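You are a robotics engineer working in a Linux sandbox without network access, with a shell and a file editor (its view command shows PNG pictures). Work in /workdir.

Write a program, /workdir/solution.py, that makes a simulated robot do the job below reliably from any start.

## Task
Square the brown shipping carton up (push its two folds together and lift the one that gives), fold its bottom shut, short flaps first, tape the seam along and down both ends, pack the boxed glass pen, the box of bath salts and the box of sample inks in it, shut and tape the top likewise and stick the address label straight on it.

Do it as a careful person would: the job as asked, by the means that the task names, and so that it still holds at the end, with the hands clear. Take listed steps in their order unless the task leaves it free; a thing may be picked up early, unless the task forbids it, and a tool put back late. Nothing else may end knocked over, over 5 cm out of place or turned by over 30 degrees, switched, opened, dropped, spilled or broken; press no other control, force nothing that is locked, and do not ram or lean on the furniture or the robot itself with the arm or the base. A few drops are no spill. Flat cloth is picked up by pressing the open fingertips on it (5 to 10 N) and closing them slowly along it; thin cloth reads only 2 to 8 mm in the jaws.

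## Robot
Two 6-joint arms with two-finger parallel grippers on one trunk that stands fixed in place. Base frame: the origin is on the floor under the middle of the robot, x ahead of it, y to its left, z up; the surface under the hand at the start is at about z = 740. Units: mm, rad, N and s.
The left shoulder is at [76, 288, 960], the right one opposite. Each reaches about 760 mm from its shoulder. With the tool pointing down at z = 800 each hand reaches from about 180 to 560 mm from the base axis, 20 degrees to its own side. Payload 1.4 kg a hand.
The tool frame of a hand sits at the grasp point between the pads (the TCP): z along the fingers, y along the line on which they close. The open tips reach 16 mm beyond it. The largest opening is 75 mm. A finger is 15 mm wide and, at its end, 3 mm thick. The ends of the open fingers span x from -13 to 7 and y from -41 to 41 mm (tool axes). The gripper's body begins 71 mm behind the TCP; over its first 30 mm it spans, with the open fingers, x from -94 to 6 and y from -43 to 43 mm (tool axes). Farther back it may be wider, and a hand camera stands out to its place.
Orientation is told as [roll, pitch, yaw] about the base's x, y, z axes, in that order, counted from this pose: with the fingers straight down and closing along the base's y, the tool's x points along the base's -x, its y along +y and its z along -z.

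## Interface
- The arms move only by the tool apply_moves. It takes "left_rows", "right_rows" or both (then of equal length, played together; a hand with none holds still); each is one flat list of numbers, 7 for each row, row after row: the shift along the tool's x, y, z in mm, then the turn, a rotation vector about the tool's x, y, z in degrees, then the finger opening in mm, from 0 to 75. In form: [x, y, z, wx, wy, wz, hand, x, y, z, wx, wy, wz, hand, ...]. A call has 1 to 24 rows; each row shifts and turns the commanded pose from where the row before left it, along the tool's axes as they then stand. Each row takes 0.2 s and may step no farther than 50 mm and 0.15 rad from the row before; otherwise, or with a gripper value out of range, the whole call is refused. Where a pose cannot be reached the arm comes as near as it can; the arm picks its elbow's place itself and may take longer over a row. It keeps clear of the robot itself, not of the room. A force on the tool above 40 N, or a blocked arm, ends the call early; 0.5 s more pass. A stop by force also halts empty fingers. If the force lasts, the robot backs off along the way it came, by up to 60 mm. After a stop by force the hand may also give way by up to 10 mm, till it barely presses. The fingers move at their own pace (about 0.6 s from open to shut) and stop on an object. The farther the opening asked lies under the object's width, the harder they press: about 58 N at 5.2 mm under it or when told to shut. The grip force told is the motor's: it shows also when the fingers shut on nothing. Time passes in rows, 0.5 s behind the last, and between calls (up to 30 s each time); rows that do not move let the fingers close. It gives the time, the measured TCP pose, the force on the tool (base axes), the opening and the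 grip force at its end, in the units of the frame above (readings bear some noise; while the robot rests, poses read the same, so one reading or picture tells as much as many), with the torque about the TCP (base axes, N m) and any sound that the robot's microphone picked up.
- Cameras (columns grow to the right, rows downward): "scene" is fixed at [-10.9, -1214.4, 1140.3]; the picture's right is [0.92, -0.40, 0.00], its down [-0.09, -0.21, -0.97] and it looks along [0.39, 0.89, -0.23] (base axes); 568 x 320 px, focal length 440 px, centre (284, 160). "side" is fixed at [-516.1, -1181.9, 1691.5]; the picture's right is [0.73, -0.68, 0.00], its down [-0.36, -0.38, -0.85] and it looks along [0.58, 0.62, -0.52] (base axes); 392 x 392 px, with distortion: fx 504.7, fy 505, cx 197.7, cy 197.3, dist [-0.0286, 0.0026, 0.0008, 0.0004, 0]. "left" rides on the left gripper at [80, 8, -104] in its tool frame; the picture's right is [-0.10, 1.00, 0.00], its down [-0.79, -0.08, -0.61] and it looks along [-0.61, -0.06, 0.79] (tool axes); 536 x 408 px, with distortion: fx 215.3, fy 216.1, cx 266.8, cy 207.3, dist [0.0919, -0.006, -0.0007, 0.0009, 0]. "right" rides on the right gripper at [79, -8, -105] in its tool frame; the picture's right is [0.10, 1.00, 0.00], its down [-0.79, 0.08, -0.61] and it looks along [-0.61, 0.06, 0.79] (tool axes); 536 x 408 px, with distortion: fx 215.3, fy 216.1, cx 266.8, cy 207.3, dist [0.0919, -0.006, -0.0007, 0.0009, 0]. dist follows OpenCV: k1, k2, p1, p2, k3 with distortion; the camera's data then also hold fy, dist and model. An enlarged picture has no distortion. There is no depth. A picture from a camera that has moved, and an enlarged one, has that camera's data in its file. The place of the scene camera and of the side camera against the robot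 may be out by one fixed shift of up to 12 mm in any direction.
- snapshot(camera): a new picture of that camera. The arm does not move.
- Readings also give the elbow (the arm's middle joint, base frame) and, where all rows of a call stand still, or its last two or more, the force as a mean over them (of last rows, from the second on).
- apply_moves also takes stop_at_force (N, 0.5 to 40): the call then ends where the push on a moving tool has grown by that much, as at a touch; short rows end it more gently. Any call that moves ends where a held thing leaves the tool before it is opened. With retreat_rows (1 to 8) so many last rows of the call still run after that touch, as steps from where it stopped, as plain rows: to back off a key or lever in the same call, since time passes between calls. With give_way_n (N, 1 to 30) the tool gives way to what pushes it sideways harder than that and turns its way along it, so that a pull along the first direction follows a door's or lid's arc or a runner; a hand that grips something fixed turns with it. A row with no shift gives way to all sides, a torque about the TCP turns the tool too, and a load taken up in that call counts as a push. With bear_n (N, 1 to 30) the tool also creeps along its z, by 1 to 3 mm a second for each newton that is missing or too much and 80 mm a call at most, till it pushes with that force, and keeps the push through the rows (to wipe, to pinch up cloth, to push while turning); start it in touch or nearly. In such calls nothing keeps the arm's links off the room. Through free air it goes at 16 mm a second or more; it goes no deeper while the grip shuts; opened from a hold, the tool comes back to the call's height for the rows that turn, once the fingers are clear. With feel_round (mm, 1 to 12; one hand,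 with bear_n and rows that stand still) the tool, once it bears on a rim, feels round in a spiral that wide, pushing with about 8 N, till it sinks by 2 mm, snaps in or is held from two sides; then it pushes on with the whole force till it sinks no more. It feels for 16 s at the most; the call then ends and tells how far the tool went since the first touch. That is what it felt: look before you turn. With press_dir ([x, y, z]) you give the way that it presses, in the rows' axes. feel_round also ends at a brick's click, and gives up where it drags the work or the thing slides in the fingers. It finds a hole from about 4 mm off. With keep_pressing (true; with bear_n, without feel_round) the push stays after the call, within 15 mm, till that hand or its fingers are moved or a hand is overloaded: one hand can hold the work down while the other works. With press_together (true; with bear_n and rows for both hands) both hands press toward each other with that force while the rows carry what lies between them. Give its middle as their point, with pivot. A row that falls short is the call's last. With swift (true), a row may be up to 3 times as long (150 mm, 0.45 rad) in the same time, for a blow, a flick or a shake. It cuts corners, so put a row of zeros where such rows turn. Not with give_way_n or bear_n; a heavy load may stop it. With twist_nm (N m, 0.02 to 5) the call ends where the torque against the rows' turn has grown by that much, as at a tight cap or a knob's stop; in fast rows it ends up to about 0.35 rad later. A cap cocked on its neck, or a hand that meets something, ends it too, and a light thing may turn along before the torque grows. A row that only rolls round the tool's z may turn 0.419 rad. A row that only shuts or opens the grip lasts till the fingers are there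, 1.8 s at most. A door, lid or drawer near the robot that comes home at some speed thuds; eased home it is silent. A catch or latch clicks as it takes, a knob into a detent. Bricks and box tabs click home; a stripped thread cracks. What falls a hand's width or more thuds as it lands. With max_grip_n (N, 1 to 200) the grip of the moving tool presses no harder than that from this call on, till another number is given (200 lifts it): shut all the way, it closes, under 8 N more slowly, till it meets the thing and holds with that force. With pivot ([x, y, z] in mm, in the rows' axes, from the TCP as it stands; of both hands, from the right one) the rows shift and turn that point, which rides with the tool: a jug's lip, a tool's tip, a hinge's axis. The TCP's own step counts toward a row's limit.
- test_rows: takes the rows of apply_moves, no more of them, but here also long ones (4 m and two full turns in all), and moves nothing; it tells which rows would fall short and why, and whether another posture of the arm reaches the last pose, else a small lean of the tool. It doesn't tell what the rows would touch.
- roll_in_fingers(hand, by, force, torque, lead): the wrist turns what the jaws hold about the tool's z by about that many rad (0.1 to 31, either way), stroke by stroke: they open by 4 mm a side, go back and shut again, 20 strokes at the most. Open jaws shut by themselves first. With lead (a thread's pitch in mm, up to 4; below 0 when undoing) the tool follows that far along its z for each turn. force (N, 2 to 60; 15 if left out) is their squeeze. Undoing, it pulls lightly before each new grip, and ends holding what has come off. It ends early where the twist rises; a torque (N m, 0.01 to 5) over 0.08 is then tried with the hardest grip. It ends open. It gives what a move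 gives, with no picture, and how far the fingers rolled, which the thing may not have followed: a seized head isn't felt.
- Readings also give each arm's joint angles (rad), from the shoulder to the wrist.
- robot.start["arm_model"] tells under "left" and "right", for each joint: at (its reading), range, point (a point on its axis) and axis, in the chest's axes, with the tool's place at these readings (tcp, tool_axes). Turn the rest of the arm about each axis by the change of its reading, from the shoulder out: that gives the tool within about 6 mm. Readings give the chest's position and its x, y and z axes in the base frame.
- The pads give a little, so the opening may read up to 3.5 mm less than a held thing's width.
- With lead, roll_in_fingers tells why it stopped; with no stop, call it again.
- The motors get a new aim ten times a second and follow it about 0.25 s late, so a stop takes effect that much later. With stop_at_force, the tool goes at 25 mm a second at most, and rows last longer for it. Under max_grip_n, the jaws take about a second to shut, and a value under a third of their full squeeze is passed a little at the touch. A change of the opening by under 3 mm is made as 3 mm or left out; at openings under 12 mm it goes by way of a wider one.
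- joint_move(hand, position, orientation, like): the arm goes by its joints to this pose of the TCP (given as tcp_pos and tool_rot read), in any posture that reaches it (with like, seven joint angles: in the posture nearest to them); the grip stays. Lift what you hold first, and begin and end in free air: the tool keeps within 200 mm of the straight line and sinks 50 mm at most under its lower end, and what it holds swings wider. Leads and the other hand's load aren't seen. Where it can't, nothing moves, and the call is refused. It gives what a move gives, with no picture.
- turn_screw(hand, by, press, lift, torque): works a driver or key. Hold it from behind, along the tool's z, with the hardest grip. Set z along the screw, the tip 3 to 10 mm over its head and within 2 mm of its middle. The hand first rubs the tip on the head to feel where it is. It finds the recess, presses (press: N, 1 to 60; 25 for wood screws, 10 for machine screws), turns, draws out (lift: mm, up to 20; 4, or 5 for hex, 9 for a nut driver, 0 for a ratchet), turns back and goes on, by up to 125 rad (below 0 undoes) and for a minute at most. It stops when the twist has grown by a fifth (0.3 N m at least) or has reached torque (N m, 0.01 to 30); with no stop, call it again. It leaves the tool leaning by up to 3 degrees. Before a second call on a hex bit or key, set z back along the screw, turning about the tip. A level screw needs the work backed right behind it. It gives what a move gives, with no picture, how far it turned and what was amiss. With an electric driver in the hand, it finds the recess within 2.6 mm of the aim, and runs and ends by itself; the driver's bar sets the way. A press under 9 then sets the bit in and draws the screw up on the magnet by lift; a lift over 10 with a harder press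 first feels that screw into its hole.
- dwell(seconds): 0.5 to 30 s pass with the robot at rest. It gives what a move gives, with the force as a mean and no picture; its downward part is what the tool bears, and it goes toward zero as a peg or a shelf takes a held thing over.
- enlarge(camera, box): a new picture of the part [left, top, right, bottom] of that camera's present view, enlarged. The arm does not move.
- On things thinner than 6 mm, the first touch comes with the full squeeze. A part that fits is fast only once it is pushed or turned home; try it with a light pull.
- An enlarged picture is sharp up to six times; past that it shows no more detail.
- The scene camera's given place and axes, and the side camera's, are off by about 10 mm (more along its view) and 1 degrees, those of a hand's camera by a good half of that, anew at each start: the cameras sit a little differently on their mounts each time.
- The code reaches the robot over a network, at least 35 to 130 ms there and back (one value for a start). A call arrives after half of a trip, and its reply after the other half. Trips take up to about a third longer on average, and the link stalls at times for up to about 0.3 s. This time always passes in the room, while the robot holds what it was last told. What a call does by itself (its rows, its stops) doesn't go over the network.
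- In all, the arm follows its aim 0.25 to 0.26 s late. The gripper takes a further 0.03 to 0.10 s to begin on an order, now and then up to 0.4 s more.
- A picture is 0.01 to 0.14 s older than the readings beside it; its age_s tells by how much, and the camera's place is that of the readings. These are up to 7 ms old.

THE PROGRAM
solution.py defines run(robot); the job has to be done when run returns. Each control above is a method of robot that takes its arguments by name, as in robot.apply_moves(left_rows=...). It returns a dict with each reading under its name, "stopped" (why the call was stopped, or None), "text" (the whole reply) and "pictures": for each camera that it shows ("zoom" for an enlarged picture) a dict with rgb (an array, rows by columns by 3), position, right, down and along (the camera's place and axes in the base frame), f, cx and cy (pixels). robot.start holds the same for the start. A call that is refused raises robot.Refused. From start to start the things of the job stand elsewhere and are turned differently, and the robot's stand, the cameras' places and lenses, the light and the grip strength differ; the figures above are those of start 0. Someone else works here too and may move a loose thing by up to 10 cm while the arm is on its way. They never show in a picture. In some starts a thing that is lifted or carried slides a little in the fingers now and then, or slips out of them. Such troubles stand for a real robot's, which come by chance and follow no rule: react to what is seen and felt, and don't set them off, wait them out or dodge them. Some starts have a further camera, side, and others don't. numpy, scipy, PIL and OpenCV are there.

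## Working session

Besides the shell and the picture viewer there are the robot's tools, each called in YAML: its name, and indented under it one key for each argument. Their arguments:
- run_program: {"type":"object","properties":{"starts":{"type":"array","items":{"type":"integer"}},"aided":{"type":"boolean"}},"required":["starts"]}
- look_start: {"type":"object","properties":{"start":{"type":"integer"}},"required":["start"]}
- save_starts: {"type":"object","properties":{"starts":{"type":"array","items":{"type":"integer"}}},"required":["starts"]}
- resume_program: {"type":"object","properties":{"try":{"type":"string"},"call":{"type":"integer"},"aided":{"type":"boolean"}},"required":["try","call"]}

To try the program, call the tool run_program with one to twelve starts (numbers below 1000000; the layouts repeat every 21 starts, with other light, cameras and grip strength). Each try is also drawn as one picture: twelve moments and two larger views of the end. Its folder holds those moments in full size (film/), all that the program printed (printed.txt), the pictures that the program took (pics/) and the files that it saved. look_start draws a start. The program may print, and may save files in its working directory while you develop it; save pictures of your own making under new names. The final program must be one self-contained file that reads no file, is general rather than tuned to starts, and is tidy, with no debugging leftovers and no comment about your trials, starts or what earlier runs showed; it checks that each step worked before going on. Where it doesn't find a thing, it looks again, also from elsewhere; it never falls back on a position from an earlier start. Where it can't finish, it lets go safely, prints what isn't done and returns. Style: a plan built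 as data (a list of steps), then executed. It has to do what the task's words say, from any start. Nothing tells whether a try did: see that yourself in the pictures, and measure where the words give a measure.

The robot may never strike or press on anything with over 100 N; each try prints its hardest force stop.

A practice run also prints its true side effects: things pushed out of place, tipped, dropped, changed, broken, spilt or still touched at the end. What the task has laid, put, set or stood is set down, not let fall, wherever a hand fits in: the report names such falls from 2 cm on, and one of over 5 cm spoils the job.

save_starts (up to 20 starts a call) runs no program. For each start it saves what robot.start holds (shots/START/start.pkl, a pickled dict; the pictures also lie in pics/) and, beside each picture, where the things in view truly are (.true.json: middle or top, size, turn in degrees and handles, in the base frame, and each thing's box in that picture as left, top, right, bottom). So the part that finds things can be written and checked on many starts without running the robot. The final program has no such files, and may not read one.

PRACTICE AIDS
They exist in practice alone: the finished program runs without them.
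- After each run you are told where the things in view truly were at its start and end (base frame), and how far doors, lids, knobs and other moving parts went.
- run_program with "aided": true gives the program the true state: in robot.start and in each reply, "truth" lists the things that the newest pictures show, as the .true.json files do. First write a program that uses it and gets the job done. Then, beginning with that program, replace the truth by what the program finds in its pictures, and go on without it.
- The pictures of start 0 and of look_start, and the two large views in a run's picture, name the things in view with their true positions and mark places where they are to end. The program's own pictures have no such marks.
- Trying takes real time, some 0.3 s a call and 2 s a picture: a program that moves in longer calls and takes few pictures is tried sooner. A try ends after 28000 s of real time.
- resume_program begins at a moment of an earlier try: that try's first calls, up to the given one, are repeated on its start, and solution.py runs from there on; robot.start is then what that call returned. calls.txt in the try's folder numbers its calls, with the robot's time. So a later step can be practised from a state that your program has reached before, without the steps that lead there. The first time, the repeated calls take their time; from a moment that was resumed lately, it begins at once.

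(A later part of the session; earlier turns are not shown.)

```bash
cd /workdir && ls && wc -l src/*.py
```

```text
build.sh
dev
exp
pics
runs
shots
solution.py
src
src_old_055
src_old_056
src_old_059
start0
tools
   239 src/arm.py
   151 src/calib.py
   113 src/cam.py
   136 src/carrying.py
    98 src/carton.py
   147 src/fit.py
   302 src/handling.py
   406 src/job.py
   242 src/kin.py
    96 src/label.py
    61 src/packing.py
   375 src/rig.py
   228 src/sight.py
   123 src/taping.py
    94 src/things.py
  2811 total
```

```bash
cd /workdir && cat src/job.py
```

```text
# ----------------------------------------------------------------------------------------------------------------------
# The job
# ----------------------------------------------------------------------------------------------------------------------

TAPING_GRASPS = [gun_grasp(True, lean) for lean in (-12, -6, 0)]
GUN_CHOICES = {(False, 30): 0, (False, 22): 0.5, (False, 14): 2, (False, 6): 5, (True, -12): 0, (True, -24): 0.3, (True, 0): 0.3, (True, 10): 2,
               (False, 35): 3, (False, 30, 10): 3, (False, 35, 12): 6, (False, 35, 20): 10, (False, 38, 26): 16, (False, 35, -12): 6}
GUN_GRASPS = [gun_grasp(*choice) for choice in GUN_CHOICES], list(GUN_CHOICES.values())
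IDEAL_SITES = {SIDE: (410, -200, -5), BOTTOM: (430, -170, 3), TOP: (450, -165, 3)}
SLANTS = (40, 33)                                                 # by how much the carton may be turned for taping
SHIFTS = sorted(np.mgrid[-105:121:15, -90:76:15].reshape(2, -1).T, key=lambda shift: np.hypot(shift[0], 1.3 * shift[1]))
UNSEEN = [Box(pose(), [0, -1100, 0], [1200, 500, TABLE + 80]), Box(pose(), [-300, 420, 0], [1200, 600, 2000]),
          Box(pose([550, 0, TABLE], rot(Y, 22)), [0, -650, 0], [300, 20, 310])]           # kept clear of till the room is known


NO_ROOM = "there is no room to work in"


def shut(carton):
    return carton.folded(WALLS, carton.up, 90)


def roomiest(sites, suits):
    """The first of these sites that suits even if the carton misses it by as much as may be."""
    misses = np.array([[1, 0, 0.25], [1, 0, -0.25], [-1, 0, 0], [0, 0, 0]])
    return first((site for leeway in (16, 9, 3) for site in sites if all(map(suits, site + leeway * misses))), NO_ROOM)


class Job:
    """For each step, a method that does it and one that tells whether it is done."""

    def __init__(self, robot):
        rig = self.rig = Rig(robot)
        self.calibration, self.sight, self.hands = Calibration(rig), Sight(rig), Handling(rig)
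        self.carrying = Carrying(rig, self.sight)
        self.packing, self.taping, self.labelling = Packing(rig, self.carrying), Taping(rig, self.hands), Labelling(rig, self.hands)
        self.goods = {thing.name: thing for thing in (boxed("pen", "purple", [200, 44, 33], 1.0), boxed("bath salts", "yellow", [100, 55, 40], 2.0),
                                                      boxed("inks", "teal", [80, 52, 45], 1.5))}
        self.gun, self.label = Gun(), Label()
        self.sites, self.stands, self.slants = {}, {}, {}          # where each end is closed, where it is turned up, how it is taped
        self.moved, self.packed, self.label_laid, self.attempt = set(), set(), False, 0
        rig.obstacles["unseen"] = UNSEEN

    def see_carton(self):
        """The carton, looked at anew if it has been touched."""
        hands = self.hands
        if hands.guesses:
            hands.place_carton(self.sight.measure(hands.guesses, hands.bent))
            hands.guesses = []
        return hands.carton

    # Getting to know the place

    def find_mounts(self):
        for arm in self.rig.arms:
            if not arm.mounted and not arm.find_mount(self.rig.look(arm)):
                arm.find_mount(self.sight.scan(arm.name, (250, 600), (-400, 100)))

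    def mounts_found(self):
        return all(arm.mounted for arm in self.rig.arms)

    def calibrate(self):
        rig, calibration = self.rig, self.calibration
        for arm in (rig.right, rig.left):
            calibration.add(rig.look(arm))
        for arm in (rig.right, rig.left):
            rig.park(rig.other(arm))
            for _ in range(14):
                if calibration.count(arm) >= 8:
                    break
                view = calibration.next_view(arm) if calibration.views else None
                if view is None:
                    calibration.add(self.sight.scan(arm.name, (250, 700), (-500, 50)))
                else:
                    rig.travel(arm, view)
                    calibration.add(rig.look(arm))

    def calibrated(self):
        return all(self.calibration.count(arm) >= 7 for arm in self.rig.arms)

    def survey(self):
        sight = self.sight
        pictures = self.calibration.pictures() + [sight.scan(*area) for area in AREAS[:4]]
        carton = lying_carton(self.calibration.carton, 2)
        sight.table = table = find_table(pictures, carton.corners()[:, 0].min())
        self.rig.obstacles["room"] = room_boxes(table, first([find_board(pictures, table)], "the board with the instructions is not found"))
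        for thing in [self.label, self.gun, *self.goods.values()]:
            sight.search(thing, pictures)
        self.hands.place_carton(carton)
        self.calibration.views.clear()
        del self.rig.obstacles["unseen"]

    def surveyed(self):
        return self.hands.carton is not None

    # Making room

    def plan_taping(self, carton, grasps=TAPING_GRASPS):
        for grasp in grasps:
            with self.rig.right.supposing(**load_of(self.gun, grasp), grip=self.gun.width), self.rig.without(self.gun.name):
                strip = self.taping.plan(shut(carton), grasp)
            if strip:
                return strip
        return None

    def plan_closing(self, carton):
        """How to fold the long flaps, where the seam can be taped as well; or None."""
        return self.plan_taping(carton) and self.hands.plan_folding(carton.folded(SHORT_WALLS, carton.up, 90), LONG_WALLS)

    def suits_lying(self, carton):
        """Whether the carton can be squared and stood up from where it lies."""
        hands = self.hands
        return (self.sight.on_table(carton.frame[:3, 3], 70) and hands.plan_bending(carton, raising(2))
                and hands.plan_bending(carton, overbending(64)) and self.plan_tumble(carton, BOTTOM, 3))

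    def suits_closing(self, carton, slant, leeway):
        """Whether the standing carton can be closed at its site, also if it stands a little nearer or farther."""
        hands, slanted = self.hands, [carton.at([carton.site[0] + off, carton.site[1], slant]) for off in (0, -leeway, leeway)]
        return (self.sight.on_table(carton.frame[:3, 3], 90) and hands.has_room([carton, *slanted], 10) and all(map(self.plan_taping, slanted))
                and (carton.up == BOTTOM or self.labelling.plan(shut(slanted[0]), self.label.frame))
                and hands.plan_push(carton, slanted[0]) and hands.plan_folding(carton, SHORT_WALLS) and self.plan_closing(slanted[0]))

    def suits_turning(self, carton):
        """Whether the carton can be stood up at its site."""
        return self.sight.on_table(carton.frame[:3, 3], 90) and self.hands.plan_tumble(carton.at(carton.site, SIDE), carton)

    def choose_sites(self):
        """Chooses where the carton shall lie and stand, as if the gun and the goods were out of the way."""
        empty, shifts = Carton(np.eye(4)), np.array([[*shift, 0] for shift in SHIFTS])
        with self.rig.without(self.gun.name, *self.goods):
            for up, carton in ((TOP, empty.folded(WALLS, BOTTOM, 90)), (BOTTOM, empty)):
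                choices = ((site, slant, leeway) for leeway in (12, 0) for site in IDEAL_SITES[up] + shifts for slant in SLANTS)
                self.sites[up], self.slants[up], _ = first((c for c in choices if self.suits_closing(carton.at(c[0], up), *c[1:])), NO_ROOM)
                self.stands[up] = roomiest(self.sites[up] + shifts[:40], lambda site: self.suits_turning(carton.at(site, up)))
            sites = [site + [0, 0, yaw] for site in IDEAL_SITES[SIDE] + shifts[:60] for yaw in (0, 8)]
            self.sites[SIDE] = roomiest(sites, lambda site: self.suits_lying(empty.at(site, SIDE)))

    def sites_chosen(self):
        return SIDE in self.sites

    def crowding(self, thing, frames):
        """For frames of a thing, by how many mm it reaches into the space that the hands need round the carton."""
        frames, balls, (xs, ys, _) = np.reshape(frames, (-1, 4, 4)), thing.balls(), np.transpose([*self.sites.values(), *self.stands.values()])
        space = Box(pose(), [-500, ys.min() - 330, 0], [xs.max() + 180, ys.max() + 300, 2000])
        centres = balls[:, :3] @ frames[:, :3, :3].transpose(0, 2, 1) + frames[:, None, :3, 3]
        return np.maximum((balls[:, 3] - space.distance(centres)).max(axis=1), 0)

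    def crowding_goods(self):
        return [thing for thing in self.goods.values() if thing.name not in self.moved and self.crowding(thing, thing.frame) > 0]

    def move_goods(self, thing, spots, costs):
        """The left hand takes a box to the best of these spots. Tells whether it can."""
        choices = np.array([(flipped, lean, roll) for flipped in (0, 1) for lean in range(-40, 41, 10) for roll in (0, -8, 8, -15, 15)])
        grasps, awkward = [box_grasp(thing, *choice) for choice in choices], np.abs(choices) ** [1, 1, 3] @ [0, 0.05, 0.007]
        return self.carrying.move(self.rig.left, thing, grasps, awkward, spots, costs)

    def clear_goods(self):
        while self.crowding_goods():
            for thing in sorted(self.crowding_goods(), key=lambda thing: -thing.frame[1, 3]):
                spots = np.array([thing.lying(x, y, yaw) for x in range(240, 661, 30) for y in range(100, 431, 25) for yaw in range(0, 360, 30)])
                if self.move_goods(thing, spots, self.crowding(thing, spots) / 3 - spots[:, 1, 3] / 60 + thing.span(spots, X) / 60):
                    self.moved.add(thing.name)
                    break
            else:
                raise Trouble("the goods cannot be moved out of the way")

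    def goods_clear(self):
        return not self.crowding_goods()

    def lay_gun_ready(self):
        """Lays the gun out of the way and so that the right hand can take it in the grasp for taping."""
        gun, right = self.gun, self.rig.right
        spots = np.array([gun.lying(x, y, yaw) for x in range(300, 661, 30) for y in range(-800, -439, 30) for yaw in range(0, 360, 12)])
        costs = self.carrying.rate(right, gun, spots, TAPING_GRASPS).max(axis=1) + self.crowding(gun, spots) / 3
        if not self.carrying.move(right, gun, *GUN_GRASPS, spots, costs):
            raise Trouble("the tape gun cannot be laid ready")
        self.moved.add(gun.name)

    def gun_ready(self):
        gun = self.gun
        within_reach = np.isfinite(self.carrying.rate(self.rig.right, gun, gun.frame, TAPING_GRASPS)).all()
        return within_reach and (gun.name in self.moved or not self.crowding(gun, gun.frame))

    def return_gun(self):
        spots = [nudged(self.gun.home, [x, y, yaw]) for x in (0, -12, 12) for y in (0, -12, 12) for yaw in (0, -8, 8)]
        costs = np.array([sum(gap(spot, self.gun.home)) for spot in spots])
        if not self.carrying.move(self.rig.right, self.gun, *GUN_GRASPS, spots, costs):
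            raise Trouble("the tape gun cannot be put back")

    def gun_returned(self):
        return self.gun.home is None or np.less(gap(self.gun.frame, self.gun.home), (28, 15)).all()

    # Squaring the carton, and turning it

    def slide(self):
        self.hands.expect(self.hands.carton)
        carton = self.see_carton()
        goal = lying_carton(bed_of(carton.copy(corner=90).at(self.sites[SIDE])), carton.corner)
        self.hands.slide(first([self.hands.plan_slide(carton, goal)], "the hands cannot slide the carton"))

    def slid(self):
        carton = self.see_carton()
        near = np.less(gap(bed_of(carton), bed_of(carton.copy(corner=90).at(self.sites[SIDE]))), np.multiply([20, 6], 1 + self.attempt / 2)).all()
        return near and self.suits_lying(lying_carton(bed_of(carton), 90))

    def bend(self, phases):
        carton = self.see_carton()
        self.hands.bend(first([self.hands.plan_bending(carton, phases(carton.corner))], "the hands cannot reach the carton's folds"))

    def open_up(self):
        if self.see_carton().corner < 8 and not self.slid():
            self.slide()
        self.bend(raising)

    def opened_up(self):
        return self.see_carton().corner > 50

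    def square(self):
        self.bend(overbending if self.opened_up() else raising)

    def squared(self):
        return self.see_carton().corner > 85

    def slanted(self, end):
        return np.r_[self.sites[end][:2], self.slants[end]]

    def arrange(self, planner, site):
        """Pushes the standing carton to a site, and gives the planner's plan for it there."""
        for attempt in range(5):
            carton = self.see_carton()
            plan = (np.abs(carton.site - site) < np.multiply([20, 20, 7], 1 + attempt / 2)).all() and planner(carton)
            if plan:
                return plan
            pushes = (self.hands.plan_push(carton, carton.at(site + [*shift, 0])) for shift in SHIFTS[:13])
            self.hands.push(first(pushes, "the hands cannot turn the carton"))
        raise Trouble("the carton does not come to its site")

    def plan_tumble(self, carton, toward, choices=13):
        up = carton.up + np.sign(toward - carton.up)
        goals = (carton.at(self.stands[toward] + [*shift, 0], up) for shift in SHIFTS[:choices])
        return next(filter(None, (self.hands.plan_tumble(carton, goal) for goal in goals)), None)

    def turn_over(self, up):
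        """Tumbles the carton by quarter turns till this end of it is uppermost."""
        for _ in range(2):
            carton, planner = self.see_carton(), partial(self.plan_tumble, toward=up)
            if carton.up == SIDE and not self.squared():
                self.square()
            elif carton.up == SIDE:
                self.hands.tumble(first([planner(carton)], "the hands cannot turn the carton over"))
            elif carton.up != up:
                self.hands.tumble(self.arrange(planner, self.stands[carton.up]))

    def turned_over(self, up):
        return self.see_carton().up == up

    # Closing an end

    def lowest(self, walls, end):
        """The angle of the less folded of two flaps."""
        return min(self.see_carton().flaps[wall, end] for wall in walls)

    def fold_short_flaps(self, end):
        self.hands.fold(self.arrange(partial(self.hands.plan_folding, walls=SHORT_WALLS), self.sites[end]))

    def short_flaps_folded(self, end):
        return self.lowest(SHORT_WALLS, end) > 82

    def fold_long_flaps(self, end):
        plan = self.arrange(self.plan_closing, self.slanted(end))
        if not self.hands.fold(plan):
            self.fold_short_flaps(end)

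    def long_flaps_folded(self, end):
        return self.lowest(LONG_WALLS, end) > 40

    def tape(self, end):
        rig, gun = self.rig, self.gun
        if not self.long_flaps_folded(end):
            self.fold_long_flaps(end)
        if not self.gun_ready():
            self.lay_gun_ready()
        self.carrying.take(rig.right, gun, self.arrange(self.plan_taping, self.slanted(end)).grasp)
        for _ in range(2):
            self.carrying.regard(rig.right)
            strip = first([self.plan_taping(self.hands.carton, [gun.grasp])], "the gun cannot be drawn over the carton")
            rig.travel(rig.right, strip.start)
        self.taping.tape(strip, shut(self.hands.carton))
        self.carrying.set_down(rig.right, gun.frame)

    def taped(self, end):
        return self.lowest(LONG_WALLS, end) > 80 and self.sight.taped(self.hands.carton)

    # Packing and labelling

    def pack(self, name):
        thing, right, carrying = self.goods[name], self.rig.right, self.carrying
        grasps = packing_grasps(thing)
        self.arrange(partial(self.packing.plan, thing=thing, grasp=grasps[0]), self.sites[TOP])
        if carrying.rate(right, thing, thing.frame, grasps).min() > 10:
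            spots = [thing.lying(x, y, yaw) for x in range(240, 541, 20) for y in range(-40, 181, 20) for yaw in range(0, 360, 15)]
            if not self.move_goods(thing, spots, carrying.rate(right, thing, spots, grasps).min(axis=1)):
                raise Trouble(f"the left hand cannot pass the {name} to the right one")
        carrying.take(right, thing, grasps[carrying.rate(right, thing, thing.frame, grasps).argmin()])
        self.packing.lower(self.hands.carton, thing)
        self.hands.expect(self.hands.carton)
        if self.sight.inside(right, thing, self.hands.carton):
            self.packed.add(name)
        else:
            self.sight.search(thing)

    def is_packed(self, name):
        return name in self.packed

    def stick_label(self):
        rig, label, labelling = self.rig, self.label, self.labelling
        if not self.label_laid:
            self.arrange(partial(labelling.plan, label=label.frame), self.slanted(TOP))
            rig.park(rig.right)
            rig.watch(rig.left, label.marks(label.frame)[0].corners(), (150, 230), (55, 85))
            self.sight.relook(rig.left, label)
            plan = first([labelling.plan(self.hands.carton, label.frame)], "the label cannot be reached")
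            labelling.take(plan.take)
            self.label_laid = True
            labelling.lay(plan.lay, plan.pin)
        carton = self.hands.carton
        self.hands.expect(carton)
        labelling.dab(first([labelling.plan_dabbing(carton, seam_of(carton) @ LABEL_SPOT)], "the label cannot be pressed on"))

    def labelled(self):
        if not self.label_laid:
            return False
        spot = seam_of(self.see_carton()) @ LABEL_SPOT
        picture = self.rig.watch(self.rig.right, self.label.marks(spot)[0].corners(), (180, 260), (60, 88))
        frame = found_near(self.label, [picture], spot, 30)
        self.note("label seen", frame is not None and gap(frame, spot))
        return frame is not None and gap(frame, spot)[1] < 10

    def let_go(self):
        self.carrying.recover()

    def hands_empty(self):
        return not self.carrying.loads

    def clear_hands(self):
        for arm in self.rig.arms:
            self.rig.park(arm)

    def hands_clear(self):
        return all(np.abs(arm.q - PARKED[arm.name]).max() < 0.3 for arm in self.rig.arms)


Step = namedtuple("Step", "name do done arguments", defaults=[()])
TRIES = 5


def closing(name, end):
    return [Step(f"fold the short flaps of the {name}", Job.fold_short_flaps, Job.short_flaps_folded, [end]),
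            Step(f"fold the long flaps of the {name}", Job.fold_long_flaps, Job.long_flaps_folded, [end]),
            Step(f"tape the {name}", Job.tape, Job.taped, [end])]


TIDYING = [Step("set down what the hands hold", Job.let_go, Job.hands_empty),
           Step("put the tape gun back", Job.return_gun, Job.gun_returned),
           Step("take the hands clear", Job.clear_hands, Job.hands_clear)]
PLAN = [Step("find how the cameras sit on the hands", Job.find_mounts, Job.mounts_found),
        Step("find the carton and calibrate the arms on it", Job.calibrate, Job.calibrated),
        Step("find the table and the things on it", Job.survey, Job.surveyed),
        Step("choose where to work", Job.choose_sites, Job.sites_chosen),
        Step("move the goods out of the way", Job.clear_goods, Job.goods_clear),
        Step("lay the tape gun ready", Job.lay_gun_ready, Job.gun_ready),
        Step("slide the flat carton to its site", Job.slide, Job.slid),
        Step("push the carton's folds together", Job.open_up, Job.opened_up),
        Step("square the carton", Job.square, Job.squared),
        Step("stand the carton bottom up", Job.turn_over, Job.turned_over, [BOTTOM]),
        *closing("bottom", BOTTOM),
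        Step("stand the carton upright", Job.turn_over, Job.turned_over, [TOP]),
        *(Step(f"pack the {name}", Job.pack, Job.is_packed, [name]) for name in SEATS),
        *closing("top", TOP),
        Step("stick the label on", Job.stick_label, Job.labelled)]


def work(job, step):
    """Does a step until its check is passed. Tells whether it was."""
    troubled = False
    for attempt in range(TRIES + 1):
        try:
            if troubled:
                job.carrying.recover()
            job.attempt, job.rig.squeeze, troubled = attempt, 1.5 * attempt * troubled, False
            if step.done(job, *step.arguments):
                return True
            if attempt < TRIES:
                step.do(job, *step.arguments)
        except Exception as trouble:
            print(f"{step.name}: {trouble}")
            troubled = True
    return False


def run(robot):
    job, undone = Job(robot), list(PLAN)
    while undone and work(job, undone[0]):
        undone.pop(0)
    undone += [step for step in TIDYING if not work(job, step)]
    print("Not done: " + "; ".join(step.name for step in undone) if undone else "Done.")
```

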